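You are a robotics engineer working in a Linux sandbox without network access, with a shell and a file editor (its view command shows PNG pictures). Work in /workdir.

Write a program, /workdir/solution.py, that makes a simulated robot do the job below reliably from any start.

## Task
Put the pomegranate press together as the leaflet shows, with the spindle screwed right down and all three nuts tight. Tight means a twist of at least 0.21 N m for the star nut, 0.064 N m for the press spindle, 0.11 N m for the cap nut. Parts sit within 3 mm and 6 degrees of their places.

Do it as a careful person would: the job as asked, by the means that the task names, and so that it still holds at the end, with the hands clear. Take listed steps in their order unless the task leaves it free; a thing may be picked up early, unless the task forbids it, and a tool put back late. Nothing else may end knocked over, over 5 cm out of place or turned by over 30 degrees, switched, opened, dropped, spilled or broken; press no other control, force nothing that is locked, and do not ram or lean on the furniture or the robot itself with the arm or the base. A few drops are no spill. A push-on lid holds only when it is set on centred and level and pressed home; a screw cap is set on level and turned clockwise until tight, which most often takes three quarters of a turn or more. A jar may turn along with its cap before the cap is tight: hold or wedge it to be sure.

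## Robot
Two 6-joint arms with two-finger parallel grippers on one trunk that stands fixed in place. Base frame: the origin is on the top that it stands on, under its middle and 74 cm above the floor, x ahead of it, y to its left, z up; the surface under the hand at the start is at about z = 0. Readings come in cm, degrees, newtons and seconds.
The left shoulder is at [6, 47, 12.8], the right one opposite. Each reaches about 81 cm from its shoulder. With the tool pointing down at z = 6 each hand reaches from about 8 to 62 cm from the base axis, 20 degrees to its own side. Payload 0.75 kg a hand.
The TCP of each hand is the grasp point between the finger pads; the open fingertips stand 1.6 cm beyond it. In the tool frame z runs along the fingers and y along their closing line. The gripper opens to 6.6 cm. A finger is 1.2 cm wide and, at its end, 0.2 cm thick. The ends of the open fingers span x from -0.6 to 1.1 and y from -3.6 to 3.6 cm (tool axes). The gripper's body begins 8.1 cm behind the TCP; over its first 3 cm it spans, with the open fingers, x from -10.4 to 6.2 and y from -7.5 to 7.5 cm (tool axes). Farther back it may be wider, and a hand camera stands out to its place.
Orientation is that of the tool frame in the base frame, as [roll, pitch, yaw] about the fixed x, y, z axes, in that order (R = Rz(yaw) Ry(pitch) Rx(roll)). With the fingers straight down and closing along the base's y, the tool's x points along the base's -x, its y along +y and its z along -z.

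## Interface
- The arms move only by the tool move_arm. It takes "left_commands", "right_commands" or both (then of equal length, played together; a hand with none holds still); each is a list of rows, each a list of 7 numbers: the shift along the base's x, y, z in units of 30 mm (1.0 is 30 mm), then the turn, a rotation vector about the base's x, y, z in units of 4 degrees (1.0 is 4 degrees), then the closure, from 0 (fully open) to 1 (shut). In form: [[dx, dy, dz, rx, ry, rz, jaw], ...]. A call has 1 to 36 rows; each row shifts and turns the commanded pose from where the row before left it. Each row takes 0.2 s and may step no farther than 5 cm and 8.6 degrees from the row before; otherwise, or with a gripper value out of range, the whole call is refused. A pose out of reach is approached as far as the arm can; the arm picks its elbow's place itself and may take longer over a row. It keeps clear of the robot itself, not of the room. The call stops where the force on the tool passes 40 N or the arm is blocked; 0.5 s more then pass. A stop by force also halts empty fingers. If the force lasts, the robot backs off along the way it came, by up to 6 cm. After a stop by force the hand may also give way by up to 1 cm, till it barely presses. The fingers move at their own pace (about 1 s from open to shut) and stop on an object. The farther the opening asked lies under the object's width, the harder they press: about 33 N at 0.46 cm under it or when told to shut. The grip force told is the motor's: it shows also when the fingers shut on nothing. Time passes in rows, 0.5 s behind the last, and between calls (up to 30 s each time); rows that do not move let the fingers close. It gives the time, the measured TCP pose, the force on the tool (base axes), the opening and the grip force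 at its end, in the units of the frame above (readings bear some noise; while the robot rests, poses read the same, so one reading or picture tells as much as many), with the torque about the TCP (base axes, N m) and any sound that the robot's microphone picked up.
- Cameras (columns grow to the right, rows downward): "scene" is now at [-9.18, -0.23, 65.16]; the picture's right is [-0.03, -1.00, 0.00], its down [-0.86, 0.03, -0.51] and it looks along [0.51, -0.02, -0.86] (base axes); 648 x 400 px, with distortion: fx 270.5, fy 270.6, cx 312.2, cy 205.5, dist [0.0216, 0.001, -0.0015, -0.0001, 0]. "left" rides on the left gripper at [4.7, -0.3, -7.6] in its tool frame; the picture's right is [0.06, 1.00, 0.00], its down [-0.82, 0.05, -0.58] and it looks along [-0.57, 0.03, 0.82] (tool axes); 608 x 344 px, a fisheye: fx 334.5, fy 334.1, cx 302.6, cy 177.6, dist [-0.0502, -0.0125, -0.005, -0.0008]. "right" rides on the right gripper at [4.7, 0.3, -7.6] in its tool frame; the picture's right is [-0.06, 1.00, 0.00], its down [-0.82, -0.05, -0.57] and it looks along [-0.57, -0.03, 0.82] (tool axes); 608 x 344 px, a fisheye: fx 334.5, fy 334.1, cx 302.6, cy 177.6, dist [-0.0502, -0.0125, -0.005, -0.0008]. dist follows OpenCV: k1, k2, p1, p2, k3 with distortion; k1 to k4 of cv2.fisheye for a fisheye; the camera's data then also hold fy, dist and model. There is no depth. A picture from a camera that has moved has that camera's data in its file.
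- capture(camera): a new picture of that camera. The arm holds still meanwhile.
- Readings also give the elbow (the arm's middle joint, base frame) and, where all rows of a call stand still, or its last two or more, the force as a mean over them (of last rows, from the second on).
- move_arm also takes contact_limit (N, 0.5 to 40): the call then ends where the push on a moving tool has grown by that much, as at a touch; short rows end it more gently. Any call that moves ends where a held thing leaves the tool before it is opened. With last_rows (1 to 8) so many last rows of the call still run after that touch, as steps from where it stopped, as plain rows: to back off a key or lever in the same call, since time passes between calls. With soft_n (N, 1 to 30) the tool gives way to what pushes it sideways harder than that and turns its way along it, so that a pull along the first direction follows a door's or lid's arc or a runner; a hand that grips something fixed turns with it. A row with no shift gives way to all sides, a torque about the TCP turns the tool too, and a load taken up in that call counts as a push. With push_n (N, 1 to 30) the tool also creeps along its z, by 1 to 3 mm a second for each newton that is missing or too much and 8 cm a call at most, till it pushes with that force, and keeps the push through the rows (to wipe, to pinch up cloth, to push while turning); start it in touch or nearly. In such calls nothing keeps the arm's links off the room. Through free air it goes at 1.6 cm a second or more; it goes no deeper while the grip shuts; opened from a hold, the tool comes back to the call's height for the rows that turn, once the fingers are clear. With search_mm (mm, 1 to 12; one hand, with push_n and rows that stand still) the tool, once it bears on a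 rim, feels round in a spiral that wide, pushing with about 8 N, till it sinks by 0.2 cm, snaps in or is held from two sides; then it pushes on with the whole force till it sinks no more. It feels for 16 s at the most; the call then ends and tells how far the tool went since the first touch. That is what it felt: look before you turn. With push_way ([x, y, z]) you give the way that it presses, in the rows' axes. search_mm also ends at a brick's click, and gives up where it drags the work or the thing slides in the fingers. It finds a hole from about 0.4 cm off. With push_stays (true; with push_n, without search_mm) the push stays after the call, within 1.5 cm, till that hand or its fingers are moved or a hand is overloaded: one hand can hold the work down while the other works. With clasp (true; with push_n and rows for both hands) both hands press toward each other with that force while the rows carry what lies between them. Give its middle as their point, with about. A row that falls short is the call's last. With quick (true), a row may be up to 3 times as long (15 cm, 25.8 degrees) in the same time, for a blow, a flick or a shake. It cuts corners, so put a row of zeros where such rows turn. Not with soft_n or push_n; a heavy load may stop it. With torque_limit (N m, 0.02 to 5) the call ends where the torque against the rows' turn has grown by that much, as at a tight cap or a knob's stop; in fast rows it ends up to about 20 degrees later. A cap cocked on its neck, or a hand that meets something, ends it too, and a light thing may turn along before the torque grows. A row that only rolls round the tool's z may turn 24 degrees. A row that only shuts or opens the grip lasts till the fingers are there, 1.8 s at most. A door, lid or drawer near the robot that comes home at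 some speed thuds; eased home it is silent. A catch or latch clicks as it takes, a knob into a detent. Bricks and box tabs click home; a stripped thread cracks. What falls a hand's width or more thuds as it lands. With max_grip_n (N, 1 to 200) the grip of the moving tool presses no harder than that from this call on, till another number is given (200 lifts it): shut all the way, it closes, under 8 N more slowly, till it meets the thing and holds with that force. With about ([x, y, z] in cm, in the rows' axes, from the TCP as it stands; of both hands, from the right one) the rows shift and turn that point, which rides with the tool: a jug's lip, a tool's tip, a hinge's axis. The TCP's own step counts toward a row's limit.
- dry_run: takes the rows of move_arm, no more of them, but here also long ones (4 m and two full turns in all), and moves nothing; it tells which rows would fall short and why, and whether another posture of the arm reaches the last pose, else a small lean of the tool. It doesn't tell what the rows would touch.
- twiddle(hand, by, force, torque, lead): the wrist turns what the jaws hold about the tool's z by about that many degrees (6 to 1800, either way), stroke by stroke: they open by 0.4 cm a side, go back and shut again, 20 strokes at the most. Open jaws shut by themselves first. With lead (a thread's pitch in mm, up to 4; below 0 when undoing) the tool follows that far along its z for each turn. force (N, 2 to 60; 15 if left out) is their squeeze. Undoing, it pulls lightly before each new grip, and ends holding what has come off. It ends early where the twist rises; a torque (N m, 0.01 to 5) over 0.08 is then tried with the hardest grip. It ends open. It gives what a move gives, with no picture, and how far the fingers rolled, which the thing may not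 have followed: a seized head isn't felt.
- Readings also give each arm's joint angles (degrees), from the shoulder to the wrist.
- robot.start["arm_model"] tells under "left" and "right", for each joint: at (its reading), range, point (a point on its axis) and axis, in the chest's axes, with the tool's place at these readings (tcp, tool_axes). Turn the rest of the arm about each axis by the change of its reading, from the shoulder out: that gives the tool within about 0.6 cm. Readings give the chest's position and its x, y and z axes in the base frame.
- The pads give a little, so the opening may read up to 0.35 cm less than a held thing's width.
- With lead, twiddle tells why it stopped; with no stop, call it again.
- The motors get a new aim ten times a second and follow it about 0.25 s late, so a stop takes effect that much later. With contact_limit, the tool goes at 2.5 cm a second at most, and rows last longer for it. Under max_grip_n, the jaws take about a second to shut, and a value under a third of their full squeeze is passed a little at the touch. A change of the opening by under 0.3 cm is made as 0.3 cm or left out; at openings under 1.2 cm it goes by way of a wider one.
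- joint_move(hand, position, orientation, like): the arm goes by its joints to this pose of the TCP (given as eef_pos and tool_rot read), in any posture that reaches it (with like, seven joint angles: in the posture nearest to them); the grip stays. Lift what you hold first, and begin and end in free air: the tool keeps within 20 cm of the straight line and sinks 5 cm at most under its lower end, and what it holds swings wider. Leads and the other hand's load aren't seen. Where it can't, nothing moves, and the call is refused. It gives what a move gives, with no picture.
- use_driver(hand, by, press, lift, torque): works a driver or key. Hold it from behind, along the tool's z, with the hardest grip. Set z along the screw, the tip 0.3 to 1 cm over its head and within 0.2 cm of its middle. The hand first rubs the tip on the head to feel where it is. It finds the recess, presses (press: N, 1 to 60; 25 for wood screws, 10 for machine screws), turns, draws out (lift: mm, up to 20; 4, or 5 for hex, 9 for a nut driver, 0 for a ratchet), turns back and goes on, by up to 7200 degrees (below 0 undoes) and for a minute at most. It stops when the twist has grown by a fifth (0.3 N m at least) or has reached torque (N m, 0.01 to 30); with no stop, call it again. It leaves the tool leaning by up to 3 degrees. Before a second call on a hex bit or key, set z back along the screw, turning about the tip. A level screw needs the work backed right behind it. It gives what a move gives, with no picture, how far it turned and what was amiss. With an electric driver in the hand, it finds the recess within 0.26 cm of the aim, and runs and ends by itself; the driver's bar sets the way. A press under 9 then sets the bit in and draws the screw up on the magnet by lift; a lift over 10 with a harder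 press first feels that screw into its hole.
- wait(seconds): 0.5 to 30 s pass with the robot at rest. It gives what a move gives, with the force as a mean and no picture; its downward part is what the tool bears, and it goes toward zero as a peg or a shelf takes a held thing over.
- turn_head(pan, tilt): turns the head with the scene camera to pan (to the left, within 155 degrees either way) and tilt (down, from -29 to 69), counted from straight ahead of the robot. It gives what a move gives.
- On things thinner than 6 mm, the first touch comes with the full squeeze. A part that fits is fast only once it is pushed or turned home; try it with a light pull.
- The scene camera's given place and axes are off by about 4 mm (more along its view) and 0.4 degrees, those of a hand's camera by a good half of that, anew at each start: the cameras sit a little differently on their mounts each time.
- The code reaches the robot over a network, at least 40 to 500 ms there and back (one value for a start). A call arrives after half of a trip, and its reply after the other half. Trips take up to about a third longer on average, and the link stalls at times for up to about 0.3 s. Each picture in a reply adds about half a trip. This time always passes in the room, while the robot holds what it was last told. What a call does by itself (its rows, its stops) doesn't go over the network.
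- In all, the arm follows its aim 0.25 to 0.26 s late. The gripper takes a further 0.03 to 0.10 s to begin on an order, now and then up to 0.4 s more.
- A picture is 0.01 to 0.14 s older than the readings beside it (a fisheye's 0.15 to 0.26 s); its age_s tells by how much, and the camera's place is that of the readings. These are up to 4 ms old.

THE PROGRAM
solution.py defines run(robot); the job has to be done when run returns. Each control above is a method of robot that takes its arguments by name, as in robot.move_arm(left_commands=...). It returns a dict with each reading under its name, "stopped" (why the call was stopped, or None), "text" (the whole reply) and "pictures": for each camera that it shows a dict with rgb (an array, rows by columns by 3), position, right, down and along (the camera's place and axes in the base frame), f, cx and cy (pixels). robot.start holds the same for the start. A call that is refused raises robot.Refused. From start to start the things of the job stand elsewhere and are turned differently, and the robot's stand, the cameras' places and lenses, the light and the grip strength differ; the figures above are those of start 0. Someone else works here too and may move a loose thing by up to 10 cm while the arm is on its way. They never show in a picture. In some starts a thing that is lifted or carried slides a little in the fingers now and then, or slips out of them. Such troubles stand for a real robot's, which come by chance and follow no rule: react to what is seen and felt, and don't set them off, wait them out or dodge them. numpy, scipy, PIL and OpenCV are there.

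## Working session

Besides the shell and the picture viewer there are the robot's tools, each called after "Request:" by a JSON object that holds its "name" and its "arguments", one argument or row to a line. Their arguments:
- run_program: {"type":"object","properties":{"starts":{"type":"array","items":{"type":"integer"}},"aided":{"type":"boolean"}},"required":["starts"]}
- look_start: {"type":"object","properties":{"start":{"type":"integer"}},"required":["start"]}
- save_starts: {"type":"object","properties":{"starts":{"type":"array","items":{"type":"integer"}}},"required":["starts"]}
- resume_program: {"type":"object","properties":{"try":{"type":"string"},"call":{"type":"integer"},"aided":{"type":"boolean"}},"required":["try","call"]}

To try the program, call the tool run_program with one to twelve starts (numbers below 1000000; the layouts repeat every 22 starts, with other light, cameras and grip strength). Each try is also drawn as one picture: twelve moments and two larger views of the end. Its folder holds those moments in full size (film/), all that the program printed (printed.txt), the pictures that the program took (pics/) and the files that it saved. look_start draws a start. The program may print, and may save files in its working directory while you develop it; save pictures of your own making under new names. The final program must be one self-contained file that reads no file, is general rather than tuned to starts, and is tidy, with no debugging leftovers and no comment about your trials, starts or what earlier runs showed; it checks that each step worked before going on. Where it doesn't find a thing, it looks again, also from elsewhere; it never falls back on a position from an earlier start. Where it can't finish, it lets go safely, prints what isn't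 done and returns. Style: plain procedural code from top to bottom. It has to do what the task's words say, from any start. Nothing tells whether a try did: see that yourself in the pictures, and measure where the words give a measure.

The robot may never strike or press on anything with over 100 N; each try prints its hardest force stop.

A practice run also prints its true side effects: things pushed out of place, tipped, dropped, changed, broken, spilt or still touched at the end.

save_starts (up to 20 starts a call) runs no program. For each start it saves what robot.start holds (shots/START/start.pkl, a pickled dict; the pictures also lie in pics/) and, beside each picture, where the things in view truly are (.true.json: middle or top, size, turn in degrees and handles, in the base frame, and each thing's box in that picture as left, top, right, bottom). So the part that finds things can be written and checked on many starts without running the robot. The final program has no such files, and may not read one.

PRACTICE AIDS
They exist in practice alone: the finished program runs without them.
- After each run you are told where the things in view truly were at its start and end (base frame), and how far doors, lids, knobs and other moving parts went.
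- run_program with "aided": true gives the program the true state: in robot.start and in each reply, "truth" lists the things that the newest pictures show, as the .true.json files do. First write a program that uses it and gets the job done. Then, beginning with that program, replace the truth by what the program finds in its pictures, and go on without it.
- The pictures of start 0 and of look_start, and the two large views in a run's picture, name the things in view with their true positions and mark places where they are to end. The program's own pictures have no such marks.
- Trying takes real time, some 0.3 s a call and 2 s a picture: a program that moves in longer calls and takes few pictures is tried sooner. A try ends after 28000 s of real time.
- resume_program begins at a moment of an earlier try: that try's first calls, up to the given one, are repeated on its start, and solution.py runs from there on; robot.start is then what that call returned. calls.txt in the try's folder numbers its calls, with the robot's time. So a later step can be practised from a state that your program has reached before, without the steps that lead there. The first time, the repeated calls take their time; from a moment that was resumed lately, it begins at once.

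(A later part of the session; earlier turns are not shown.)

```bash
cd /workdir && cat src/d_fit.py src/e_parts.py src/f_room.py
```

```text
from b_solid import *
# ---------------------------------------------------------------- fitting shapes to pictures

GAMMA = 2.2


def frame(T, sigma=(0, 0, 0, 0, 0, 0), parent=None, shape=None):
    """A rigid frame on its parent. A fit may move it by about sigma (cm and degrees, in its own axes)."""
    return Record(T=T.copy(), prior=T.copy(), sigma=np.array(sigma, float), parent=parent, shape=shape,
                  covariance=None)


def world(f):
    return f.T if f.parent is None else world(f.parent) @ f.T


def chain(f):
    return [] if f is None else [f] + chain(f.parent)


def make_view(picture, camera):
    """A picture prepared for edge search, taken from the frame camera."""
    rgb = picture["rgb"].astype(np.float32)
    light = cv2.GaussianBlur((rgb + 6) ** GAMMA, (0, 0), 0.7)
    return Record(lens=lens_of(picture), rgb=rgb, light=light, camera=camera, blockers=[], mask=None)


def pixels_of(view, points):
    return project(view.lens, apply(inv(world(view.camera)), points))


def unhidden(view, points, solids, slack=0.07):
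    eye = world(view.camera)[:3, 3]
    rays = points - eye
    free = np.ones(len(points), bool)
    limit = 1 - slack / norm(rays)
    for solid in solids:
        back = inv(world(solid))
        free &= first_hit(solid.shape, apply(back, eye), rays @ back[:3, :3].T) > limit
    return free


def visible_edges(view, body, solids):
    """The edges of a body that this view shows: own points, pixels and normals in the picture."""
    T = world(body)
    points, tangents, curves = edges_seen_from(body.shape, apply(inv(T), world(view.camera)[:3, 3]))
    placed = apply(T, points)
    pixels = pixels_of(view, placed)
    along = pixels_of(view, placed + 0.01 * tangents @ T[:3, :3].T) - pixels
    scale = view.lens.f[0] / norm(placed - world(view.camera)[:3, 3])
    keep = in_picture(view.lens, pixels) & (norm(along) > 0.0015 * scale)
    if view.mask is not None:
        keep &= sample(view.mask, pixels) < 0.05
    index = np.flatnonzero(keep)
    index = index[unhidden(view, placed[index], solids + view.blockers)]
    return Record(view=view, body=body, index=index, points=points[index], pixels=pixels[index],
                  normals=unit(along[index])[:, ::-1] * (1, -1), curves=curves[index], total=len(points))


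def edge_profiles(edges, reach):
    """Strength of the change in colour across each edge, at half-pixel steps along its normal."""
    steps = np.arange(-reach - 1, reach + 1.01, 0.5)
    n = edges.normals[:, None, None]
    grid = (edges.pixels[:, None, None] + n * steps[:, None, None]
            + n[..., ::-1] * (1, -1) * np.array([-1.2, 0, 1.2])[:, None])
    light = sample(edges.view.light, grid).mean(2)
    level = cv2.GaussianBlur(light, (41, 1), 7)[:, 1:-2] if reach > 4 else light.mean(1, keepdims=True)
    strength = norm((light[:, 3:] - light[:, :-3]) * level ** (0.5 / GAMMA - 1)) * 3.3 / GAMMA
    if edges.view.mask is not None:
        strength *= sample(edges.view.mask, grid[:, 1:-2, 1]) < 0.3
    return steps[:-3] + 0.75, strength


def find_edges(edges, reach):
    """Keeps the three best places along each normal where the picture has an edge."""
    steps, s = edge_profiles(edges, reach)
    left, mid, right = s[:, :-2], s[:, 1:-1], s[:, 2:]
    peaks = np.where((mid > left) & (mid >= right), mid, 0)
    order = np.argsort(-peaks * np.exp(-0.5 * (steps[1:-1] / reach) ** 2), axis=1)[:, :3]
    offset = steps[1:-1] + 0.25 * (right - left) / np.maximum(2 * mid - left - right, 1e-3)
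    edges.offsets = np.take_along_axis(offset, order, 1)
    strength = np.take_along_axis(peaks, order, 1)
    edges.trust = np.clip((strength - 1.5) / (strength + 7.0), 0, 1)


def edge_errors(edges, tolerance):
    """Distance of each model edge from the picture's edges (pixels), its weight and its gradient."""
    placed = apply(world(edges.body), edges.points)
    probes = pixels_of(edges.view, placed + 0.01 * np.r_[np.zeros((1, 3)), np.eye(3)][:, None])
    across = ((probes - edges.pixels) * edges.normals).sum(-1)
    errors = across[0][:, None] - edges.offsets
    weights = edges.trust / (1 + (errors / tolerance) ** 2) ** 2
    best = weights.argmax(1)[:, None]
    return (placed, np.take_along_axis(errors, best, 1)[:, 0], np.take_along_axis(weights, best, 1)[:, 0],
            (across[1:] - across[0]).T / 0.01)


def edge_jacobian(edges, placed, gradient, free):
    J = np.zeros((len(placed), 6 * len(free)))
    for k, f in enumerate(free):
        sign = any(f is g for g in chain(edges.body)) - any(f is g for g in chain(edges.view.camera))
        if sign:
            T = world(f)
            J[:, 6 * k:6 * k + 3] = sign * gradient @ T[:3, :3]
            J[:, 6 * k + 3:6 * k + 6] = sign * np.radians(np.cross(placed - T[:3, 3], gradient) @ T[:3, :3])
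    return J


def fit(sights, reaches=(8, 4, 2.5, 2)):
    """Moves the free frames until the bodies' edges lie on the pictures' edges.

    sights is a list of (view, bodies to match, other solids that may hide them).
    """
    free = []
    for view, bodies, _ in sights:
        for f in chain(view.camera) + [g for body in bodies for g in chain(body)]:
            if f.sigma.any() and not any(f is g for g in free):
                free.append(f)
    sigma = np.maximum(np.concatenate([f.sigma for f in free]), 1e-5)
    for reach in reaches:
        found = [visible_edges(view, body, bodies + others) for view, bodies, others in sights for body in bodies]
        found = [edges for edges in found if len(edges.index)]
        for edges in found:
            find_edges(edges, reach)
        for tolerance in reach * np.array([0.7, 0.5, 0.4]):
            H = np.diag(sigma ** -2.0)
            pull = H @ np.concatenate([as_six(inv(f.prior) @ f.T) for f in free])
            for edges in found:
                placed, errors, weights, gradient = edge_errors(edges, tolerance)
                J = edge_jacobian(edges, placed, gradient, free)
                weighted = J.T * weights / tolerance ** 2
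                H += weighted @ J
                pull += weighted @ errors
            for f, step in zip(free, np.linalg.solve(H, -pull).reshape(-1, 6)):
                f.T = f.T @ from_six(step)
    covariance = np.linalg.inv(H)
    for k, f in enumerate(free):
        f.covariance = covariance[6 * k:6 * k + 6, 6 * k:6 * k + 6]


def agreement(view, bodies, solids):
    """How well the bodies' visible edges lie on edges of the picture, from 0 to 1."""
    weights = [np.zeros(3)]
    for body in bodies:
        edges = visible_edges(view, body, bodies + solids)
        if len(edges.index):
            find_edges(edges, 2)
            weights.append(edge_errors(edges, 1.5)[2])
    return float(np.concatenate(weights).mean())
from b_solid import *
# ---------------------------------------------------------------- the parts of the press (cm, each standing on z = 0)

RODS, ROD_TOP, THREAD_END = (-6.8, 6.8), 19.0, 17.3
CUP_RING = (0.0, -8.4)
PEGS, RIDGES = (-10.5, -5.5), (5.3, 9.9)
RACK_PLACES = {"tube": [(x, 0, 0.8) for x in PEGS], "washer": [(x, 0, 1.57) for x in RIDGES], "spindle": [(0, 0, 0.8)]}
LEAFLET = np.array([15.2, 21.25, 26.3])


def rounded(corners, radius, bend=4, between=10):
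    corners = np.array(corners, float)
    arcs = []
    for before, corner, after in zip(np.roll(corners, 1, 0), corners, np.roll(corners, -1, 0)):
        u, v = unit(before - corner), unit(after - corner)
        half = np.arccos(u @ v) / 2
        centre = corner + unit(u + v) * radius / np.sin(half)
        ends = corner + np.array([u, v]) * radius / np.tan(half) - centre
        arcs.append(centre + unit(np.linspace(*ends, bend)) * radius)
    return np.vstack([np.r_[a, np.linspace(a[-1], b[0], between + 2)[1:-1]] for a, b in zip(arcs, arcs[1:] + arcs[:1])])


def lobed(inner, outer, lobes, count):
    wave = (1 - np.cos(lobes * np.arange(count) * 2 * np.pi / count)) / 2
    return circle(inner + (outer - inner) * wave, count)


def turned(profile, rings, sides=()):
    """A round part from its profile, its sharp rims (radius, z, points) and its walls (r0, z0, r1, z1, points)."""
    shape = new_shape()
    add_lathe(shape, profile)
    for radius, z, count in rings:
        add_ring(shape, radius, z, count=count)
    for *wall, count in sides:
        add_side(shape, *wall, count=count)
    shape.posts = [(0, 0, max(r for r, _ in profile), max(z for _, z in profile))]
    return shape


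def base_shape():
    shape = turned([(3.4, 1.4), (2.5, 2.2), (2.5, 5.2), (3.2, 6.1), (3.2, 6.2), (0, 6.2)], [(3.2, 6.2, 48)])
    outline = rounded([(8.96, 5.1), (-8.96, 5.1), (-8.96, -3.98), (-3.58, -11.91), (3.58, -11.91), (8.96, -3.98)], 2.0)
    add_hull(shape, [(*xy, z) for xy in outline * 0.985 for z in (0, 1.28)])
    add_loop(shape, outline, 1.345)
    add_ring(shape, 2.6, 1.7, CUP_RING)
    shape.posts += [(0, -7.5, 5, 1.7)] + [(x, y, 5, 1.4) for x in (-4.6, 4.6) for y in (-3, 1.2)]
    for x in RODS:
        add_lathe(shape, [(1.3, 1.4), (1, 2.4), (1, 6.2), (0.39, 6.2), (0.39, 18.8), (0.27, ROD_TOP), (0, ROD_TOP)], (x, 0))
        add_ring(shape, 1, 6.21, (x, 0), 20)
        add_ring(shape, 0.27, ROD_TOP, (x, 0), 10)
        add_side(shape, 1, 2.7, 1, 6, (x, 0), 6)
        add_side(shape, 0.395, 6.5, 0.395, 17.2, (x, 0), 24)
        add_side(shape, 0.4, 17.5, 0.4, 18.7, (x, 0), 6)
        shape.posts += [(x, 0, 1, 6.2), (x, 0, 0.4, ROD_TOP)]
    return shape


def pan_shape():
    shape = turned([(0, 0), (4.68, 0), (4.68, 1.6), (4.44, 1.6), (4.42, 0.42), (0.28, 0.42), (0.28, 1.25), (0, 1.25)],
                   [(4.68, 1.6, 64), (4.44, 1.6, 64), (4.32, 0.42, 48), (4.68, 0, 48), (0.18, 1.28, 8)],
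                   [(4.68, 0, 4.68, 1.6, 4), (0.28, 0.42, 0.28, 1.1, 3)])
    for x in RODS:
        side = np.sign(x)
        add_block(shape, (4.55 * side, 8.2 * side), (-1.28, 1.28), (0, 0.42), (10, 8))
        add_ring(shape, 0.47, 0.42, (x, 0), 20)
        add_block(shape, (0.53 * side, 0.74 * side), (-4.7, -7.75), (0, 1.16), (0, 10))
        shape.posts.append((x, 0, 1.7, 0.45))
    shape.posts += [(0, -5.5, 1, 1.2), (0, -7, 1, 1.2)]
    return shape


def bar_shape():
    shape = new_shape()
    add_block(shape, (-8.2, 8.2), (-1.6, 1.6), (0, 1.8), (30, 6), foot=True)
    for x, radius in ((RODS[0], 0.475), (0, 0.68), (RODS[1], 0.475)):
        add_ring(shape, radius, 1.8, (x, 0), 20)
    shape.posts = [(x, 0, 1.8, 1.8) for x in np.linspace(-6.8, 6.8, 9)]
    return shape


def rack_shape():
    shape = turned([(1.29, 0.8), (1.29, 3), (0.62, 3), (0.62, 0.8)], [(1.29, 3, 32), (0.62, 3, 20), (1.29, 0.8, 24)],
                   [(1.29, 0.8, 1.29, 3, 5)])
    add_block(shape, (-12.48, 11.48), (-2.99, 2.99), (0, 0.78), (36, 10), foot=True)
    for x in RIDGES:
        add_block(shape, (x - 0.36, x + 0.36), (-2.48, 2.48), (0.78, 1.57), (2, 10))
        shape.posts += [(x, y, 0.4, 1.6) for y in np.linspace(-2.2, 2.2, 7)]
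    shape.posts += [(x, 0, 0.5, 3.6) for x in PEGS]
    shape.posts += [(x, y, 1.6, 0.5) for x in np.linspace(-11, 10, 12) for y in (-1.5, 1.5)]
    return shape


def star_shape():
    shape = turned([(0.89, 0), (0.89, 0.6), (1.26, 0.6), (1.26, 1.46), (1.1, 1.75), (0, 1.8)], [(0.89, 0, 20)])
    for z in (0.6, 1.46):
        add_loop(shape, lobed(1.29, 1.58, 6, 48), z)
    for angle in (30, 90, 150):
        add_hull(shape, apply(spin(angle), box((-1.5, 1.5), (-0.2, 0.2), (0.6, 1.44))))
    shape.posts = [(0, 0, 1.6, 1.8)]
    return shape


def square_edges(shape, half, z, count):
    corners = [(half, half, z), (-half, half, z), (-half, -half, z), (half, -half, z)]
    for a, b in zip(corners, corners[1:] + corners[:1]):
        add_line(shape, a, b, count)


def grip_shape():
    shape = turned([(2.52, 0), (2.52, 1.2), (0, 1.2)], [])
    for z in (0, 1.2):
        add_loop(shape, lobed(2.68, 2.53, 12, 96), z)
    square_edges(shape, 0.4, 1.2, 5)
    shape.posts = [(0, 0, 2.8, 1.2)]
    return shape


def spindle_shape():
    shape = turned([(0, 0), (0.33, 0), (0.56, 0.7), (0.56, 3.8), (1.3, 3.8), (1.3, 5.8), (0.26, 5.8), (0.26, 8.1), (0, 8.2)],
                   [(0.33, 0, 10), (1.3, 3.8, 32), (1.3, 5.8, 32)],
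                   [(0.33, 0, 0.52, 0.7, 3), (0.56, 0.8, 0.56, 3.8, 10), (1.3, 3.8, 1.3, 5.8, 8), (0.26, 7, 0.26, 8, 4)])
    add_hull(shape, box((-0.37, 0.37), (-0.37, 0.37), (5.8, 7)))
    square_edges(shape, 0.37, 7, 3)
    for x, y, _ in box((-0.37, 0.37), (-0.37, 0.37), (0,)):
        add_line(shape, (x, y, 5.8), (x, y, 7), 5)
    shape.posts = [(0, 0, 1.3, 5.8), (0, 0, 0.5, 8.2)]
    return shape


def leaflet_shape():
    """The leaflet leans back from its lower edge."""
    shape = new_shape()
    corners = [(0, -LEAFLET[1], 0), (0, LEAFLET[1], 0), LEAFLET, LEAFLET * (1, -1, 1)]
    add_hull(shape, corners + [LEAFLET * (1, 1, 0), LEAFLET * (1, -1, 0)])
    for a, b in zip(corners, corners[1:] + corners[:1]):
        add_line(shape, a, b, 25)
    shape.posts = [(x, y, 3, 0.5) for x in (3, 8, 13) for y in np.linspace(-18.5, 18.5, 11)]
    return shape


SHAPES = {
    "leaflet": leaflet_shape(),
    "base": base_shape(),
    "rack": rack_shape(),
    "cup": turned([(0, 0), (2.36, 0), (2.36, 4), (2.1, 4), (2.05, 0.38), (0, 0.38)],
                  [(2.36, 4, 48), (2.1, 4, 48), (2.36, 0.05, 48), (2.0, 0.38, 32)], [(2.36, 0.3, 2.36, 3.7, 8)]),
    "catcher": turned([(0, 0), (1.7, 0), (1.9, 1.8), (2.71, 1.8), (2.71, 2), (1.82, 2), (1.52, 0.28), (0, 0.28)],
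                      [(2.71, 2, 48), (1.82, 2, 48), (1.52, 0.28, 32)]),
    "pan": pan_shape(),
    "disc": turned([(0, 0), (2.72, 0), (2.72, 1.0), (2.6, 1.2), (0, 1.2)], [(2.72, 1.1, 64), (0.31, 1.2, 20), (2.7, 0, 32)]),
    "basket": turned([(3.07, 0), (3.07, 5.5), (2.84, 5.5), (2.84, 0)],
                     [(3.07, 5.5, 64), (2.84, 5.5, 64), (3.07, 0, 48), (2.84, 0, 48)], [(3.07, 0.3, 3.07, 5.2, 12)]),
    "plunger": turned([(0, 0), (2.72, 0), (2.72, 0.45), (0.8, 0.45), (0.8, 5.8), (0, 5.8)],
                      [(2.72, 0, 48), (2.72, 0.45, 48), (0.8, 5.8, 24)], [(0.8, 0.45, 0.8, 5.8, 12)]),
    "tube": turned([(0.8, 0), (0.8, 9.1), (0.47, 9.1)], [(0.8, 9.1, 28), (0.47, 9.1, 18), (0.8, 0, 20)],
                   [(0.8, 0, 0.8, 9.1, 20)]),
    "bar": bar_shape(),
    "washer": turned([(0.44, 0), (0.8, 0), (0.8, 0.18), (0.44, 0.18)], [(0.8, 0.18, 28), (0.44, 0.18, 18), (0.8, 0, 28)]),
    "star": star_shape(),
    "spindle": spindle_shape(),
    "grip": grip_shape(),
    "cap": turned([(1.1, 0), (1.1, 1.16), (0.6, 1.62), (0, 1.8)], [(1.1, 0, 32), (1.1, 1.16, 32)], [(1.1, 0, 1.1, 1.16, 4)]),
}
ROUND = ("cup", "catcher", "disc", "basket", "plunger", "tube", "washer", "cap")
SHAPES["plunger"].posts = [(0, 0, 2.75, 0.5), (0, 0, 0.8, 5.8)]
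from c_arm import *
from d_fit import *
from e_parts import *
# ---------------------------------------------------------------- keeping clear of things

ROBOT_POSTS = [(0, 0, 6.5, 4), (-2, 0, 5, 70), (6, 47, 11.3, 15), (6, -47, 11.3, 15), (6, 47, 8, 18), (6, -47, 8, 18),
               (-8, 47, 10, 8), (-8, -47, 10, 8)]
WALL = 74.0
CRUISE = 8.0


def lattice(x, y, z, step):
    axes = [np.linspace(a, b, int(np.ceil(abs(b - a) / step)) + 1) for a, b in (x, y, z)]
    return np.stack(np.meshgrid(*axes), -1).reshape(-1, 3)


def balls(points, radius):
    """Rows of x, y, z, the reach sideways and the reach downward."""
    return np.c_[points, np.full((len(points), 2), radius)]


HAND_BODY = np.vstack([balls(lattice((-2, 2), (-6.5, 6.5), (-10.5, -9.1), 1.7), 1.1),
                       balls(lattice((-9, -3), (-1, 1), (-14, -10.9), 2.0), 1.5),
                       balls(lattice((3.6, 5.4), (-0.5, 0.5), (-9, -7.4), 1.0), 1.1),
                       balls(lattice((0, 0), (0, 0), (-21, -13), 2.7), 4.0)])
FINGER = balls(np.vstack([lattice((0.02 - 0.36 * back, 0.95 + 0.2 * back), (0.12, 0.12 + 0.43 * min(back, 7)),
                                  (1.55 - back, 1.55 - back), 0.5 + 0.15 * back)
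                          for back in (0, 0.6, 1.3, 2.1, 3, 4, 5.2, 6.5, 8)]), 0.15)


def hand_balls(gap):
    finger = FINGER + (0, gap / 2, 0, 0, 0)
    return np.vstack([HAND_BODY, finger, finger * (1, -1, 1, 1, 1)])


def link_balls(side, q):
    upper, fore, _ = arm_links(side, q)
    return balls(np.r_[apply(upper, np.outer([12, 18, 24, 30.6], UP)), apply(fore, np.outer([6, 12, 18, 24, 30], UP))], 3.6)


def posts_of(thing):
    """Upright cylinders (x, y, radius, top) that enclose the thing."""
    T = world(thing)
    if tilt_of(T) < 20:
        return [(*apply(T, (x, y, top))[:2], radius, T[2, 3] + top) for x, y, radius, top in thing.shape.posts]
    return [(px, py, radius, pz + radius) for x, y, radius, top in thing.shape.posts
            for px, py, pz in apply(T, np.linspace((x, y, 0.3), (x, y, top - 0.3), 6))]


def with_parts(job, holder):
    return [holder] + [thing for thing in job.things.values() if thing.parent is holder]


def in_hand(arm):
    return inv(arm.hand.T) @ world(arm.load)


def load_balls(arm):
    shape, held = arm.load.shape, in_hand(arm)
    if tilt_of(world(arm.load)) > 20:
        return balls(apply(held, shape.corners), 0.3)
    return np.array([(*apply(held, (x, y, 0)), radius, 0.1) for x, y, radius, _ in shape.posts])


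def surroundings(job, arm, ignore=(), gap=None, load=True):
    """What the arm has to keep clear of, and the hand with whatever it carries."""
    carried = [other.load for other in job.arms.values()]
    posts = ROBOT_POSTS + [post for thing in job.things.values() if thing.seen
                           and not any(thing is other for other in [*ignore, *carried]) for post in posts_of(thing)]
    other = job.arms["left" if arm.side == "right" else "right"]
    hand = hand_balls(arm.gap if gap is None else gap)
    if load and arm.load is not None:
        hand = np.r_[hand, load_balls(arm)]
    return Record(posts=np.array(posts + job.clutter), leaflet=job.things["leaflet"], hand=hand, side=arm.side,
                  other=np.r_[link_balls(other.side, other.q), balls(apply(hand_pose(other), np.outer([-2, -9, -16], UP)), 8)])


def clearance(room, T, floor=-9.0):
    """The least distance between the arm, with its tool at T, and its surroundings or a floor at this height."""
    q = inverse(room.side, T)
    if q is None:
        return -9.0
    moving = np.r_[np.c_[apply(T, room.hand[:, :3]), room.hand[:, 3:]], link_balls(room.side, q)[4:]]
    x, y, z, radius, drop = moving.T
    low = z - drop
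    posts = room.posts[room.posts[:, 3] > low.min() - 6]
    posts = posts[norm(posts[:, :2] - T[:2, 3]) - posts[:, 2] < norm(moving[:, :2] - T[:2, 3]).max() + 8]
    gaps = np.maximum(np.hypot(x[:, None] - posts[:, 0], y[:, None] - posts[:, 1]) - posts[:, 2] - radius[:, None],
                      low[:, None] - posts[:, 3])
    deep, aside, _ = apply(inv(room.leaflet.T), moving[:, :3]).T
    leaflet = np.max([0.5 * z - 0.866 * deep, np.abs(aside) - LEAFLET[1], z - LEAFLET[2]], axis=0) - radius
    coarse = moving[radius > 1]
    arms = norm(coarse[:, None, :3] - room.other[:, :3]) - coarse[:, 3:4] - room.other[:, 3] - 2
    return float(min(gaps.min(initial=10.0), leaflet.min(), (WALL - x - radius).min(), low.min() - floor,
                     low[drop > 1].min() - 0.5, arms.min()))


def joint_path(a, b):
    steps = max(np.abs(b - a) / (3, 3, 3, 6, 5, 6.5))
    return list(np.linspace(a, b, int(np.ceil(steps)) + 1)[1:])


def line_path(arm, start, goal, step=1.0):
    """Motor angles along a straight line of the tool, or None where the arm can't follow it."""
    turn = rotvec(goal @ inv(start))
    count = max(1, int(np.ceil(max(norm(goal[:3, 3] - start[:3, 3]) / step, norm(turn) / 4))))
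    path = [motor_angles(arm, pose(start[:3, 3] + (goal - start)[:3, 3] * t, rot(turn * t) @ start[:3, :3]))
            for t in np.arange(1, count + 1) / count]
    if any(q is None for q in path) or not within_limits(path[-1]) or np.abs(np.diff(path, axis=0)).max(initial=0) > 40:
        return None
    return path


def is_free(arm, room, path, margin):
    order = sorted(range(len(path)), key=lambda k: k % 4)
    return all(clearance(room, true_pose(arm, path[k]), CRUISE - margin) > margin for k in order)


def ways_out(arm, room, T, margin):
    """Short paths from T up into free air, each a list of motor angles that begins at T."""
    first = motor_angles(arm, T)
    inward = unit((SHOULDER[arm.side] - T[:3, 3]) * (1, 1, 0))
    ways = [[first]] if is_free(arm, room, [first], margin) else []
    usual = [(0, direction) for direction in (UP, -T[:3, 2], unit(UP + 0.5 * inward), unit(UP + 1.5 * inward))]
    for lift, direction in usual + [(lift, unit((*xy, 1.2))) for lift in (3, 9) for xy in circle(1, 6)]:
        if lift and len(ways) > 2:
            break
        way, least, kept = [first], clearance(room, T), -6
        for distance in np.arange(1.5, 27, 1.5):
            step = shifted(T, UP * min(distance, lift) + direction * max(distance - lift, 0))
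            q = motor_angles(arm, step)
            room_left = clearance(room, step) if within_limits(q, -1.5) else -9
            if room_left < min(margin, least - 0.15):
                break
            way, least = way + [q], max(least, room_left)
            if distance >= kept + 6 and is_free(arm, room, [q], margin):
                ways.append(way)
                kept = distance
    return sorted(ways, key=len)


def plan(arm, room, goal, margin=1.8):
    """Motor angles that take the tool to the goal without touching anything, or None."""
    if not within_limits(motor_angles(arm, goal)):
        return None
    outs, ins = ways_out(arm, room, hand_pose(arm), margin), ways_out(arm, room, goal, margin)
    pairs = sorted(((a, b) for a in outs for b in ins), key=lambda pair: len(pair[0]) + len(pair[1]))
    for out, back in pairs[:30] + pairs[30::3]:
        middle = joint_path(out[-1], back[-1])
        if is_free(arm, room, middle, margin):
            return out[1:] + middle + back[-2::-1]
    for out, back in pairs[::-7][:8]:
        for shoulder, elbow, pitch in ((-15, 85, 105), (-30, 90, 100), (0, 70, 90)):
            high = [np.array([q[0], shoulder, elbow, 0, pitch, q[5]]) for q in (out[-1], back[-1])]
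            middle = joint_path(out[-1], high[0]) + joint_path(*high) + joint_path(high[1], back[-1])
            if is_free(arm, room, middle, margin):
                return out[1:] + middle + back[-2::-1]
    return None
```

```bash
cd /workdir && cat src/g_move.py src/h_look.py
```

```text
from f_room import *
# ---------------------------------------------------------------- moving the arms

FULL_GAP = 6.6
JOINT_PLAY = np.array([0.1, 1.0, 0.4, 0.13, 0.18, 0.16])
BEARS_WEIGHT = np.array([0, 1, 1, 0, 0, 0])
MISS_WEIGHTS = np.array([1, 1, 0.3, 0.02, 0.02, 0.1])


class Trouble(Exception):
    """A step did not work; the job goes on by trying it afresh."""


def new_arm(start, side):
    T = read_pose(start, side)
    told = inv(T) @ camera_pose(start["pictures"][side])
    return Record(side=side, q=inverse(side, T), aim=T, aim_known=False, jaw=0.0, gap=start[side + "_finger_gap"],
                  errors=np.zeros(12), told_mount=told, mount=told, calibrated=False, sag=np.array([0, 0.8, 0.3, 0, 0, 0]),
                  play=JOINT_PLAY.copy(), load=None, load_gap=0.0, hand=frame(T))


def command(job, name, **arguments):
    """Calls the robot and takes over its readings."""
    try:
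        job.reply = getattr(job.robot, name)(**arguments)
    except job.robot.Refused as refusal:
        raise Trouble(f"{name} was refused: {refusal}")
    for side, arm in job.arms.items():
        q = inverse(side, read_pose(job.reply, side))
        arm.q = arm.q if q is None else q
        arm.gap = job.reply[side + "_finger_gap"]
        arm.hand.T = hand_pose(arm)
    for arm in job.arms.values():
        if arm.load is not None and (arm.gap < 0.5 * arm.load_gap or "left the tool" in (job.reply["stopped"] or "")):
            thing, arm.load = arm.load, None
            thing.T, thing.parent, thing.seen = flat(*world(thing)[:2, 3]), None, False
            lose_aim(arm)
            raise Trouble(f"{thing.name} slipped out of the fingers")
    return job.reply


def lose_aim(arm):
    """The robot has chosen its commanded pose itself; it lies near the pose that was reached."""
    arm.aim, arm.aim_known = forward(arm.side, arm.q - arm.sag), False


def regain_aim(job, arm):
    """Gives the arm a known commanded pose again. Only in free air."""
    aim = forward(arm.side, np.clip(arm.q - arm.sag * BEARS_WEIGHT, JOINT_LOW, JOINT_HIGH))
    angles = Rotation.from_matrix(aim[:3, :3]).as_euler("xyz", degrees=True)
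    try:
        command(job, "joint_move", hand=arm.side, position=aim[:3, 3].tolist(), orientation=angles.tolist(),
                like=job.reply[arm.side + "_joint angles"])
    except Trouble:
        return
    arm.aim, arm.aim_known, arm.sag = aim, True, arm.sag * BEARS_WEIGHT


def play(job, arm, rows, **options):
    """False if the robot stopped or fell short."""
    for k in range(0, len(rows), 36):
        reply = command(job, "move_arm", **{arm.side + "_commands": rows[k:k + 36]}, **options)
        if reply["stopped"] or "short" in reply["text"]:
            lose_aim(arm)
            return False
    return True


def send(job, arm, poses, **options):
    """Plays these commanded poses."""
    rows = []
    for T in poses:
        shift, turn = (T - arm.aim)[:3, 3], rotvec(T @ inv(arm.aim))
        parts = int(max(norm(shift) / 4.8, norm(turn) / 8.3)) + 1
        rows += [[*map(float, np.r_[shift / 3, turn / 4] / parts), float(arm.jaw)]] * parts
        arm.aim = T
    return play(job, arm, rows, **options)


def roll(job, arm, degrees, rate=23.0, **options):
    """Turns the tool about its own axis, by so many degrees a row at the most. Above zero screws in."""
    count = int(abs(degrees) / (rate if arm.aim_known else min(rate, 8.3))) + 1
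    row = [0.0, 0.0, 0.0, *map(float, arm.aim[:3, 2] * degrees / count / 4), float(arm.jaw)]
    arm.aim = arm.aim @ spin(degrees)
    return play(job, arm, [row] * count, **options)


def follow(job, arm, path, free=True, **options):
    """Drives through the motor angles, aiming beyond them by what each joint's friction holds back."""
    ways = [np.zeros(6)]
    for step in np.diff([arm.q] + path, axis=0):
        ways.append(np.clip(ways[-1] + step / 0.04, -1, 1))
    aims = [q - arm.sag + way * arm.play for q, way in zip([arm.q] + path, [ways[1], *ways[1:]])]
    aims += [aims[-1]] * 2 + [path[-1] - arm.sag] * free
    done = send(job, arm, [forward(arm.side, q) for q in aims], **options)
    if done and free:
        surprise = (arm.q - path[-1]) * (np.abs(ways[-1]) == 1)
        arm.sag += surprise * np.maximum(0.6 * BEARS_WEIGHT, 0.1 if arm.aim_known else 0.5)
        arm.play = np.clip(arm.play - surprise * ways[-1] * (0.05 + 0.15 * BEARS_WEIGHT), 0.4 * JOINT_PLAY, 2.5 * JOINT_PLAY)
    return done


def relax(job, arm):
    """Aims at the middle of the joints' play, so that the arm neither presses nor creeps."""
    send(job, arm, [forward(arm.side, arm.q - arm.sag)])


def miss(arm, goal, point=(0, 0, 0), q=None):
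    now = true_pose(arm, arm.q if q is None else q)
    return np.r_[apply(goal, point) - apply(now, point), rotvec(goal @ inv(now))]


def fine_step(arm, goal, point):
    """The turns of the shoulder and the wrist that bring a point of the tool to its place nearby.

    The friction of the waist and the elbow would throw the point sideways, so they rest."""
    fine, step = [1, 3, 4, 5], np.zeros(6)
    for _ in range(2):
        error = miss(arm, goal, point, arm.q + step)
        J = np.array([error - miss(arm, goal, point, arm.q + step + np.eye(6)[j] * 0.1) for j in fine]) / 0.1
        step[fine] += np.linalg.lstsq(J.T * MISS_WEIGHTS[:, None], error * MISS_WEIGHTS, rcond=0.02)[0]
    return step


def settle(job, arm, goal, point=(0, 0, 0), tolerance=0.05):
    """Brings a point of the tool to its place."""
    for attempt in range(7):
        error = miss(arm, goal, point)
        if norm(error * MISS_WEIGHTS) < tolerance * max(1, 0.35 * attempt):
            return True
        if norm(error[:2]) > 0.3 or abs(error[2]) > 0.6 or norm(error[3:5]) > 0.8:
            q = motor_angles(arm, goal)
        else:
            step = fine_step(arm, goal, point)
            q = arm.q + np.clip(step, -1, 1) * (np.abs(step) > (0, 0.1, 0, 0.05, 0.05, 0.15))
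        if q is None or not follow(job, arm, [q]):
            break
    return False


def slide(job, arm, goal, step=1.0, **options):
    """A straight move of the tool."""
    path = line_path(arm, hand_pose(arm), goal, step)
    if path is None:
        raise Trouble("a straight move is out of reach")
    return follow(job, arm, path, **options)


def travel(job, arm, goal, ignore=()):
    """A move through free air, round whatever is in the way."""
    for _ in range(3):
        room = surroundings(job, arm, ignore)
        drifted = not arm.aim_known or norm(arm.sag * (1 - BEARS_WEIGHT)) > 0.3
        if drifted and clearance(room, hand_pose(arm)) > 2.0:
            regain_aim(job, arm)
        margins = (1.8, 0.9) if arm.calibrated else (3.5, 2.5)
        path = plan(arm, room, goal, margins[0]) or plan(arm, room, goal, margins[1])
        if path is None:
            break
        if follow(job, arm, path):
            return
    raise Trouble("no free way to a pose")


def approach(job, arm, goal, ignore=()):
    """A straight move where that is free, else one round what is in the way."""
    room, path = surroundings(job, arm, ignore), line_path(arm, hand_pose(arm), goal)
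    if path is not None and all(clearance(room, true_pose(arm, q)) > 0.4 for q in path):
        follow(job, arm, path)
    else:
        travel(job, arm, goal, ignore)


def rise(job, arm, height):
    """Lifts the tool straight up, as far as it reaches."""
    goal = raised(hand_pose(arm), height)
    while line_path(arm, hand_pose(arm), goal) is None and miss(arm, goal)[2] > 0.5:
        goal = raised(goal, -0.3)
    for _ in range(3):
        slide(job, arm, goal, 0.6)
        if miss(arm, goal)[2] < 0.4:
            break


def park(job, arm):
    sign = np.sign(SHOULDER[arm.side][1])
    goal = tool_pose((27, 54 * sign, 27), 18 * sign)
    if norm(miss(arm, goal)[:3]) > 3:
        travel(job, arm, goal)


def set_gap(job, arm, gap, force=200):
    arm.jaw = float(np.clip(1 - gap / FULL_GAP, 0, 1))
    for _ in range(4):
        before = arm.gap
        send(job, arm, [arm.aim] * 2, max_grip_n=force)
        if abs(arm.gap - gap) < 0.12 or abs(arm.gap - before) < 0.03:
            break
from g_move import *
from scipy.optimize import least_squares
# ---------------------------------------------------------------- measuring with the hand cameras

FINGER_OUTLINE = np.array([(-3.3, 0.88, -7.2), (-0.1, 0, 1.66), (0.9, 0, 1.7), (0.85, 0.25, 1.62), (1.76, 2.15, -2.85),
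                           (2.54, 2.0, -4.29), (2.54, 2.6, -4.29), (3.2, 3.0, -5.6), (2.0, 5.0, -8.1), (0, 3, -9.5)])


def finger_shape(sign):
    shape = new_shape()
    for a, b, count in (((1.0, -0.009, 1.699), (-0.133, -0.02, 1.686), 6), ((-0.133, -0.02, 1.686), (-2.572, 0.661, -5), 24),
                        ((0.881, 0.323, 1.5), (1.682, 2.027, -2.5), 20), ((2.559, 1.6, -4.332), (2.559, 2.2, -4.332), 4)):
        add_line(shape, np.multiply(a, (1, sign, 1)), np.multiply(b, (1, sign, 1)), count)
    return shape


def finger_mask(lens, mount, gap):
    mask = np.zeros(lens.size[::-1], np.uint8)
    outline = np.linspace(FINGER_OUTLINE, np.roll(FINGER_OUTLINE, -1, 0), 8, endpoint=False, axis=1).reshape(-1, 3)
    for sign in (-1, 1):
        pixels = project(lens, apply(inv(mount), (outline + (0, gap / 2, 0)) * (1, sign, 1)))
        cv2.fillPoly(mask, [np.round(pixels * 8).astype(np.int32)], 1, shift=3)
    return cv2.dilate(mask, np.ones((5, 5), np.uint8)).astype(np.float32)


def hand_view(job, arm):
    picture = job.robot.capture(camera=arm.side)["pictures"][arm.side]
    q = inverse(arm.side, camera_pose(picture) @ inv(arm.told_mount))
    arm.q = arm.q if q is None else q
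    arm.hand.T = hand_pose(arm)
    view = make_view(picture, frame(arm.hand.T @ arm.mount))
    view.mask = finger_mask(view.lens, arm.mount, arm.gap)
    return view


def looking_at(arm, point, distance, azimuth, lean=0.0, bank=0.0):
    """The tool pose that shows the point between the fingers."""
    T = tool_pose((0, 0, 0), azimuth, lean) @ pose(R=rot((bank, 0, 0)))
    return shifted(T, point - apply(T @ arm.mount, (0, 0, distance)))


def bring_camera(job, arm, point, distance, like):
    """Travels to a free pose, turned much like the given one, from which the hand's camera shows the point."""
    room, across = surroundings(job, arm), unit(np.cross(point - SHOULDER[arm.side], UP))
    changes = itertools.product((0, -30, 30, -70, 70, -120, 120, 180), (0, 12, -12, 25, -25, 40), (0, 3, 7, 12))
    for turn, lean, farther in sorted(changes, key=lambda change: np.abs(change) @ (0.1, 0.25, 0.7)):
        T = pose(R=rot(across * lean)) @ spin(turn) @ like
        T = shifted(T, point - apply(T @ arm.mount, (0, -1.5, distance + farther)))
        if within_limits(motor_angles(arm, T), 2) and tilt_of(T @ arm.mount) > 115 and clearance(room, T, 2) > 2 and plan(arm, room, T):
            return travel(job, arm, T)
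    raise Trouble("the camera can't be brought over a place")


def calibrate_mount(job, arm):
    """Finds where the camera really sits from the edges of the fingers at several openings."""
    camera = frame(arm.told_mount, (0.17, 0.17, 0.3, 0.17, 0.17, 0.17))
    sights = []
    for gap in (3.0, 4.8, FULL_GAP):
        set_gap(job, arm, gap)
        relax(job, arm)
        view = make_view(job.robot.capture(camera=arm.side)["pictures"][arm.side], camera)
        sights.append((view, [frame(pose((0, sign * arm.gap / 2, 0)), shape=finger_shape(sign)) for sign in (-1, 1)], []))
    fit(sights, (25, 14, 8, 4, 2))
    arm.mount = camera.T


def shift_scores(view, edges, reach):
    """For each shift of the edges in the picture, how well they then lie on edges that run the same way."""
    if not hasattr(view, "slopes"):
        clear = 1 if view.mask is None else 1 - view.mask[..., None]
        soft = 10 * view.light ** (0.5 / GAMMA)
        view.slopes = [cv2.Sobel(soft, -1, dx, 1 - dx) / 8 * clear for dx in (1, 0)]
    gx, gy = (cv2.copyMakeBorder(g, *[reach] * 4, cv2.BORDER_CONSTANT) for g in view.slopes)
    some = slice(None, None, len(edges.index) // 130 + 1)
    scores = []
    for (x, y), (a, b) in zip(np.round(edges.pixels[some]).astype(int), edges.normals[some]):
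        X, Y = (g[y:y + 2 * reach + 1, x:x + 2 * reach + 1] for g in (gx, gy))
        strength = np.maximum(norm(X * a + Y * b) - norm(X * b - Y * a), 0)
        scores.append(strength / (strength + 6))
    return cv2.GaussianBlur(np.mean(scores, 0), (0, 0), 1.2)


def search(view, body, bodies, solids, radius, turns=(0,)):
    """Moves the frame that carries the bodies to where their edges match best, and refines it. Gives the match."""
    start, camera = body.T, world(view.camera)
    guesses = []
    for turn in turns:
        body.T = start @ spin(turn)
        found = [visible_edges(view, other, bodies + solids) for other in bodies]
        edges = Record(**{key: np.concatenate([getattr(e, key) for e in found]) for key in ("index", "pixels", "normals")})
        if len(edges.index) < 10:
            continue
        middle = np.vstack([apply(world(e.body), e.points) for e in found]).mean(0)
        reach = int(min(radius * view.lens.f[0] / norm(middle - camera[:3, 3]), 60)) + 2
        scores = shift_scores(view, edges, reach)
        rows, columns = np.nonzero(scores == cv2.dilate(scores, np.ones((5, 5))))
        for k in np.argsort(-scores[rows, columns])[:3]:
            ray = camera[:3, :3] @ pixel_rays(view.lens, pixels_of(view, middle) + (columns[k] - reach, rows[k] - reach))[0]
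            sight = middle - camera[:3, 3]
            shift = ray * (sight[2] / ray[2] if unit(sight)[2] < -0.5 else norm(sight)) - sight
            above = np.eye(4) if body.parent is None else world(body.parent)
            guesses.append((scores[rows[k], columns[k]], inv(above) @ shifted(world(body), shift)))
    guesses.sort(key=lambda guess: -guess[0])
    best = 0.0, start, None
    for score, T in guesses[:4]:
        if score > 0.7 * guesses[0][0]:
            body.T = T
            fit([(view, bodies, solids)], (6, 3, 2))
            best = max(best, (agreement(view, bodies, solids), body.T, body.covariance), key=lambda found: found[0])
    _, body.T, body.covariance = best
    return best[0]


def solve_errors(arm, mark, sightings):
    """Joint offsets and gains, and the mark's place, that explain all sightings of it. Gives each one's misfit."""
    first = mark.T

    def misfits(x):
        arm.errors, mark.T = x[:12], first @ flat(x[12], x[13], 0, x[14])
        return np.array([weight @ as_six(inv(true_pose(arm, q) @ seen) @ mark.T) for q, seen, weight in sightings])

    spread = np.r_[0.7, 0.7, 0.7, 2, 2.5, 4, np.full(6, 0.8), 1, 1, 3]
    x = least_squares(lambda x: np.r_[misfits(x).ravel(), x / spread], np.zeros(15), loss="soft_l1", f_scale=1.5).x
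    return norm(misfits(x))


def calibrate_arm(job, arm, mark, count):
    """Looks at a thing from well spread postures to learn how the tool's true pose differs from the read one."""
    set_gap(job, arm, FULL_GAP)
    room = surroundings(job, arm)
    large = mark.kind == "base"
    centre = apply(mark.T, (0, -2, 4) if large else (0, 0, 1))
    toward = bearing(centre - SHOULDER[arm.side])
    poses = [looking_at(arm, centre, distance, toward + azimuth, lean, bank) for distance in ((26, 32) if large else (21, 26))
             for azimuth in range(-120, 121, 30) for lean in (-10, 10, 30, 45) for bank in (-12, 12)]
    poses = [(motor_angles(arm, T), T) for T in poses]
    poses = [(q, T) for q, T in poses if within_limits(q, 4) and abs(q[3]) < 50 and clearance(room, T, 3) > 4]
    sightings, visited = [], [arm.q]
    for _ in range(2 * count):
        if not poses or len(sightings) >= count:
            break
        spread = [min(norm((q - v) * (2, 2, 1, 2, 1, 0.5)) for v in visited) for q, _ in poses]
        q, T = poses.pop(int(np.argmax(spread)))
        try:
            travel(job, arm, T)
        except Trouble:
            continue
        visited.append(q)
        view = hand_view(job, arm)
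        mark.T = flat(*mark.T[:2, 3], 0, yaw_of(mark.T))
        seen = frame(mark.T, (2, 2, 1, 3, 3, 6), shape=mark.shape)
        carried = [frame(thing.T, parent=seen, shape=thing.shape) for thing in job.things.values() if thing.parent is mark]
        first = len(sightings) < 2
        if search(view, seen, [seen] + carried, [], 4.5 if first else 2, range(-12, 13, 4) if first else (-2, 2)) > 0.3:
            doubt = 2 * seen.covariance + np.diag(np.square([0.1, 0.1, 0.1, 0.25, 0.25, 0.35]))
            sightings.append((arm.q, inv(arm.hand.T) @ seen.T, np.linalg.cholesky(np.linalg.inv(doubt)).T))
            misfits = solve_errors(arm, mark, sightings)
    if len(sightings) < 3 or np.median(misfits) > 5:
        raise Trouble(f"the {mark.kind} was not seen well enough to calibrate the {arm.side} arm")
    arm.calibrated = True
    print('  calibrated', arm.side, misfits, arm.errors)  #DBG
```

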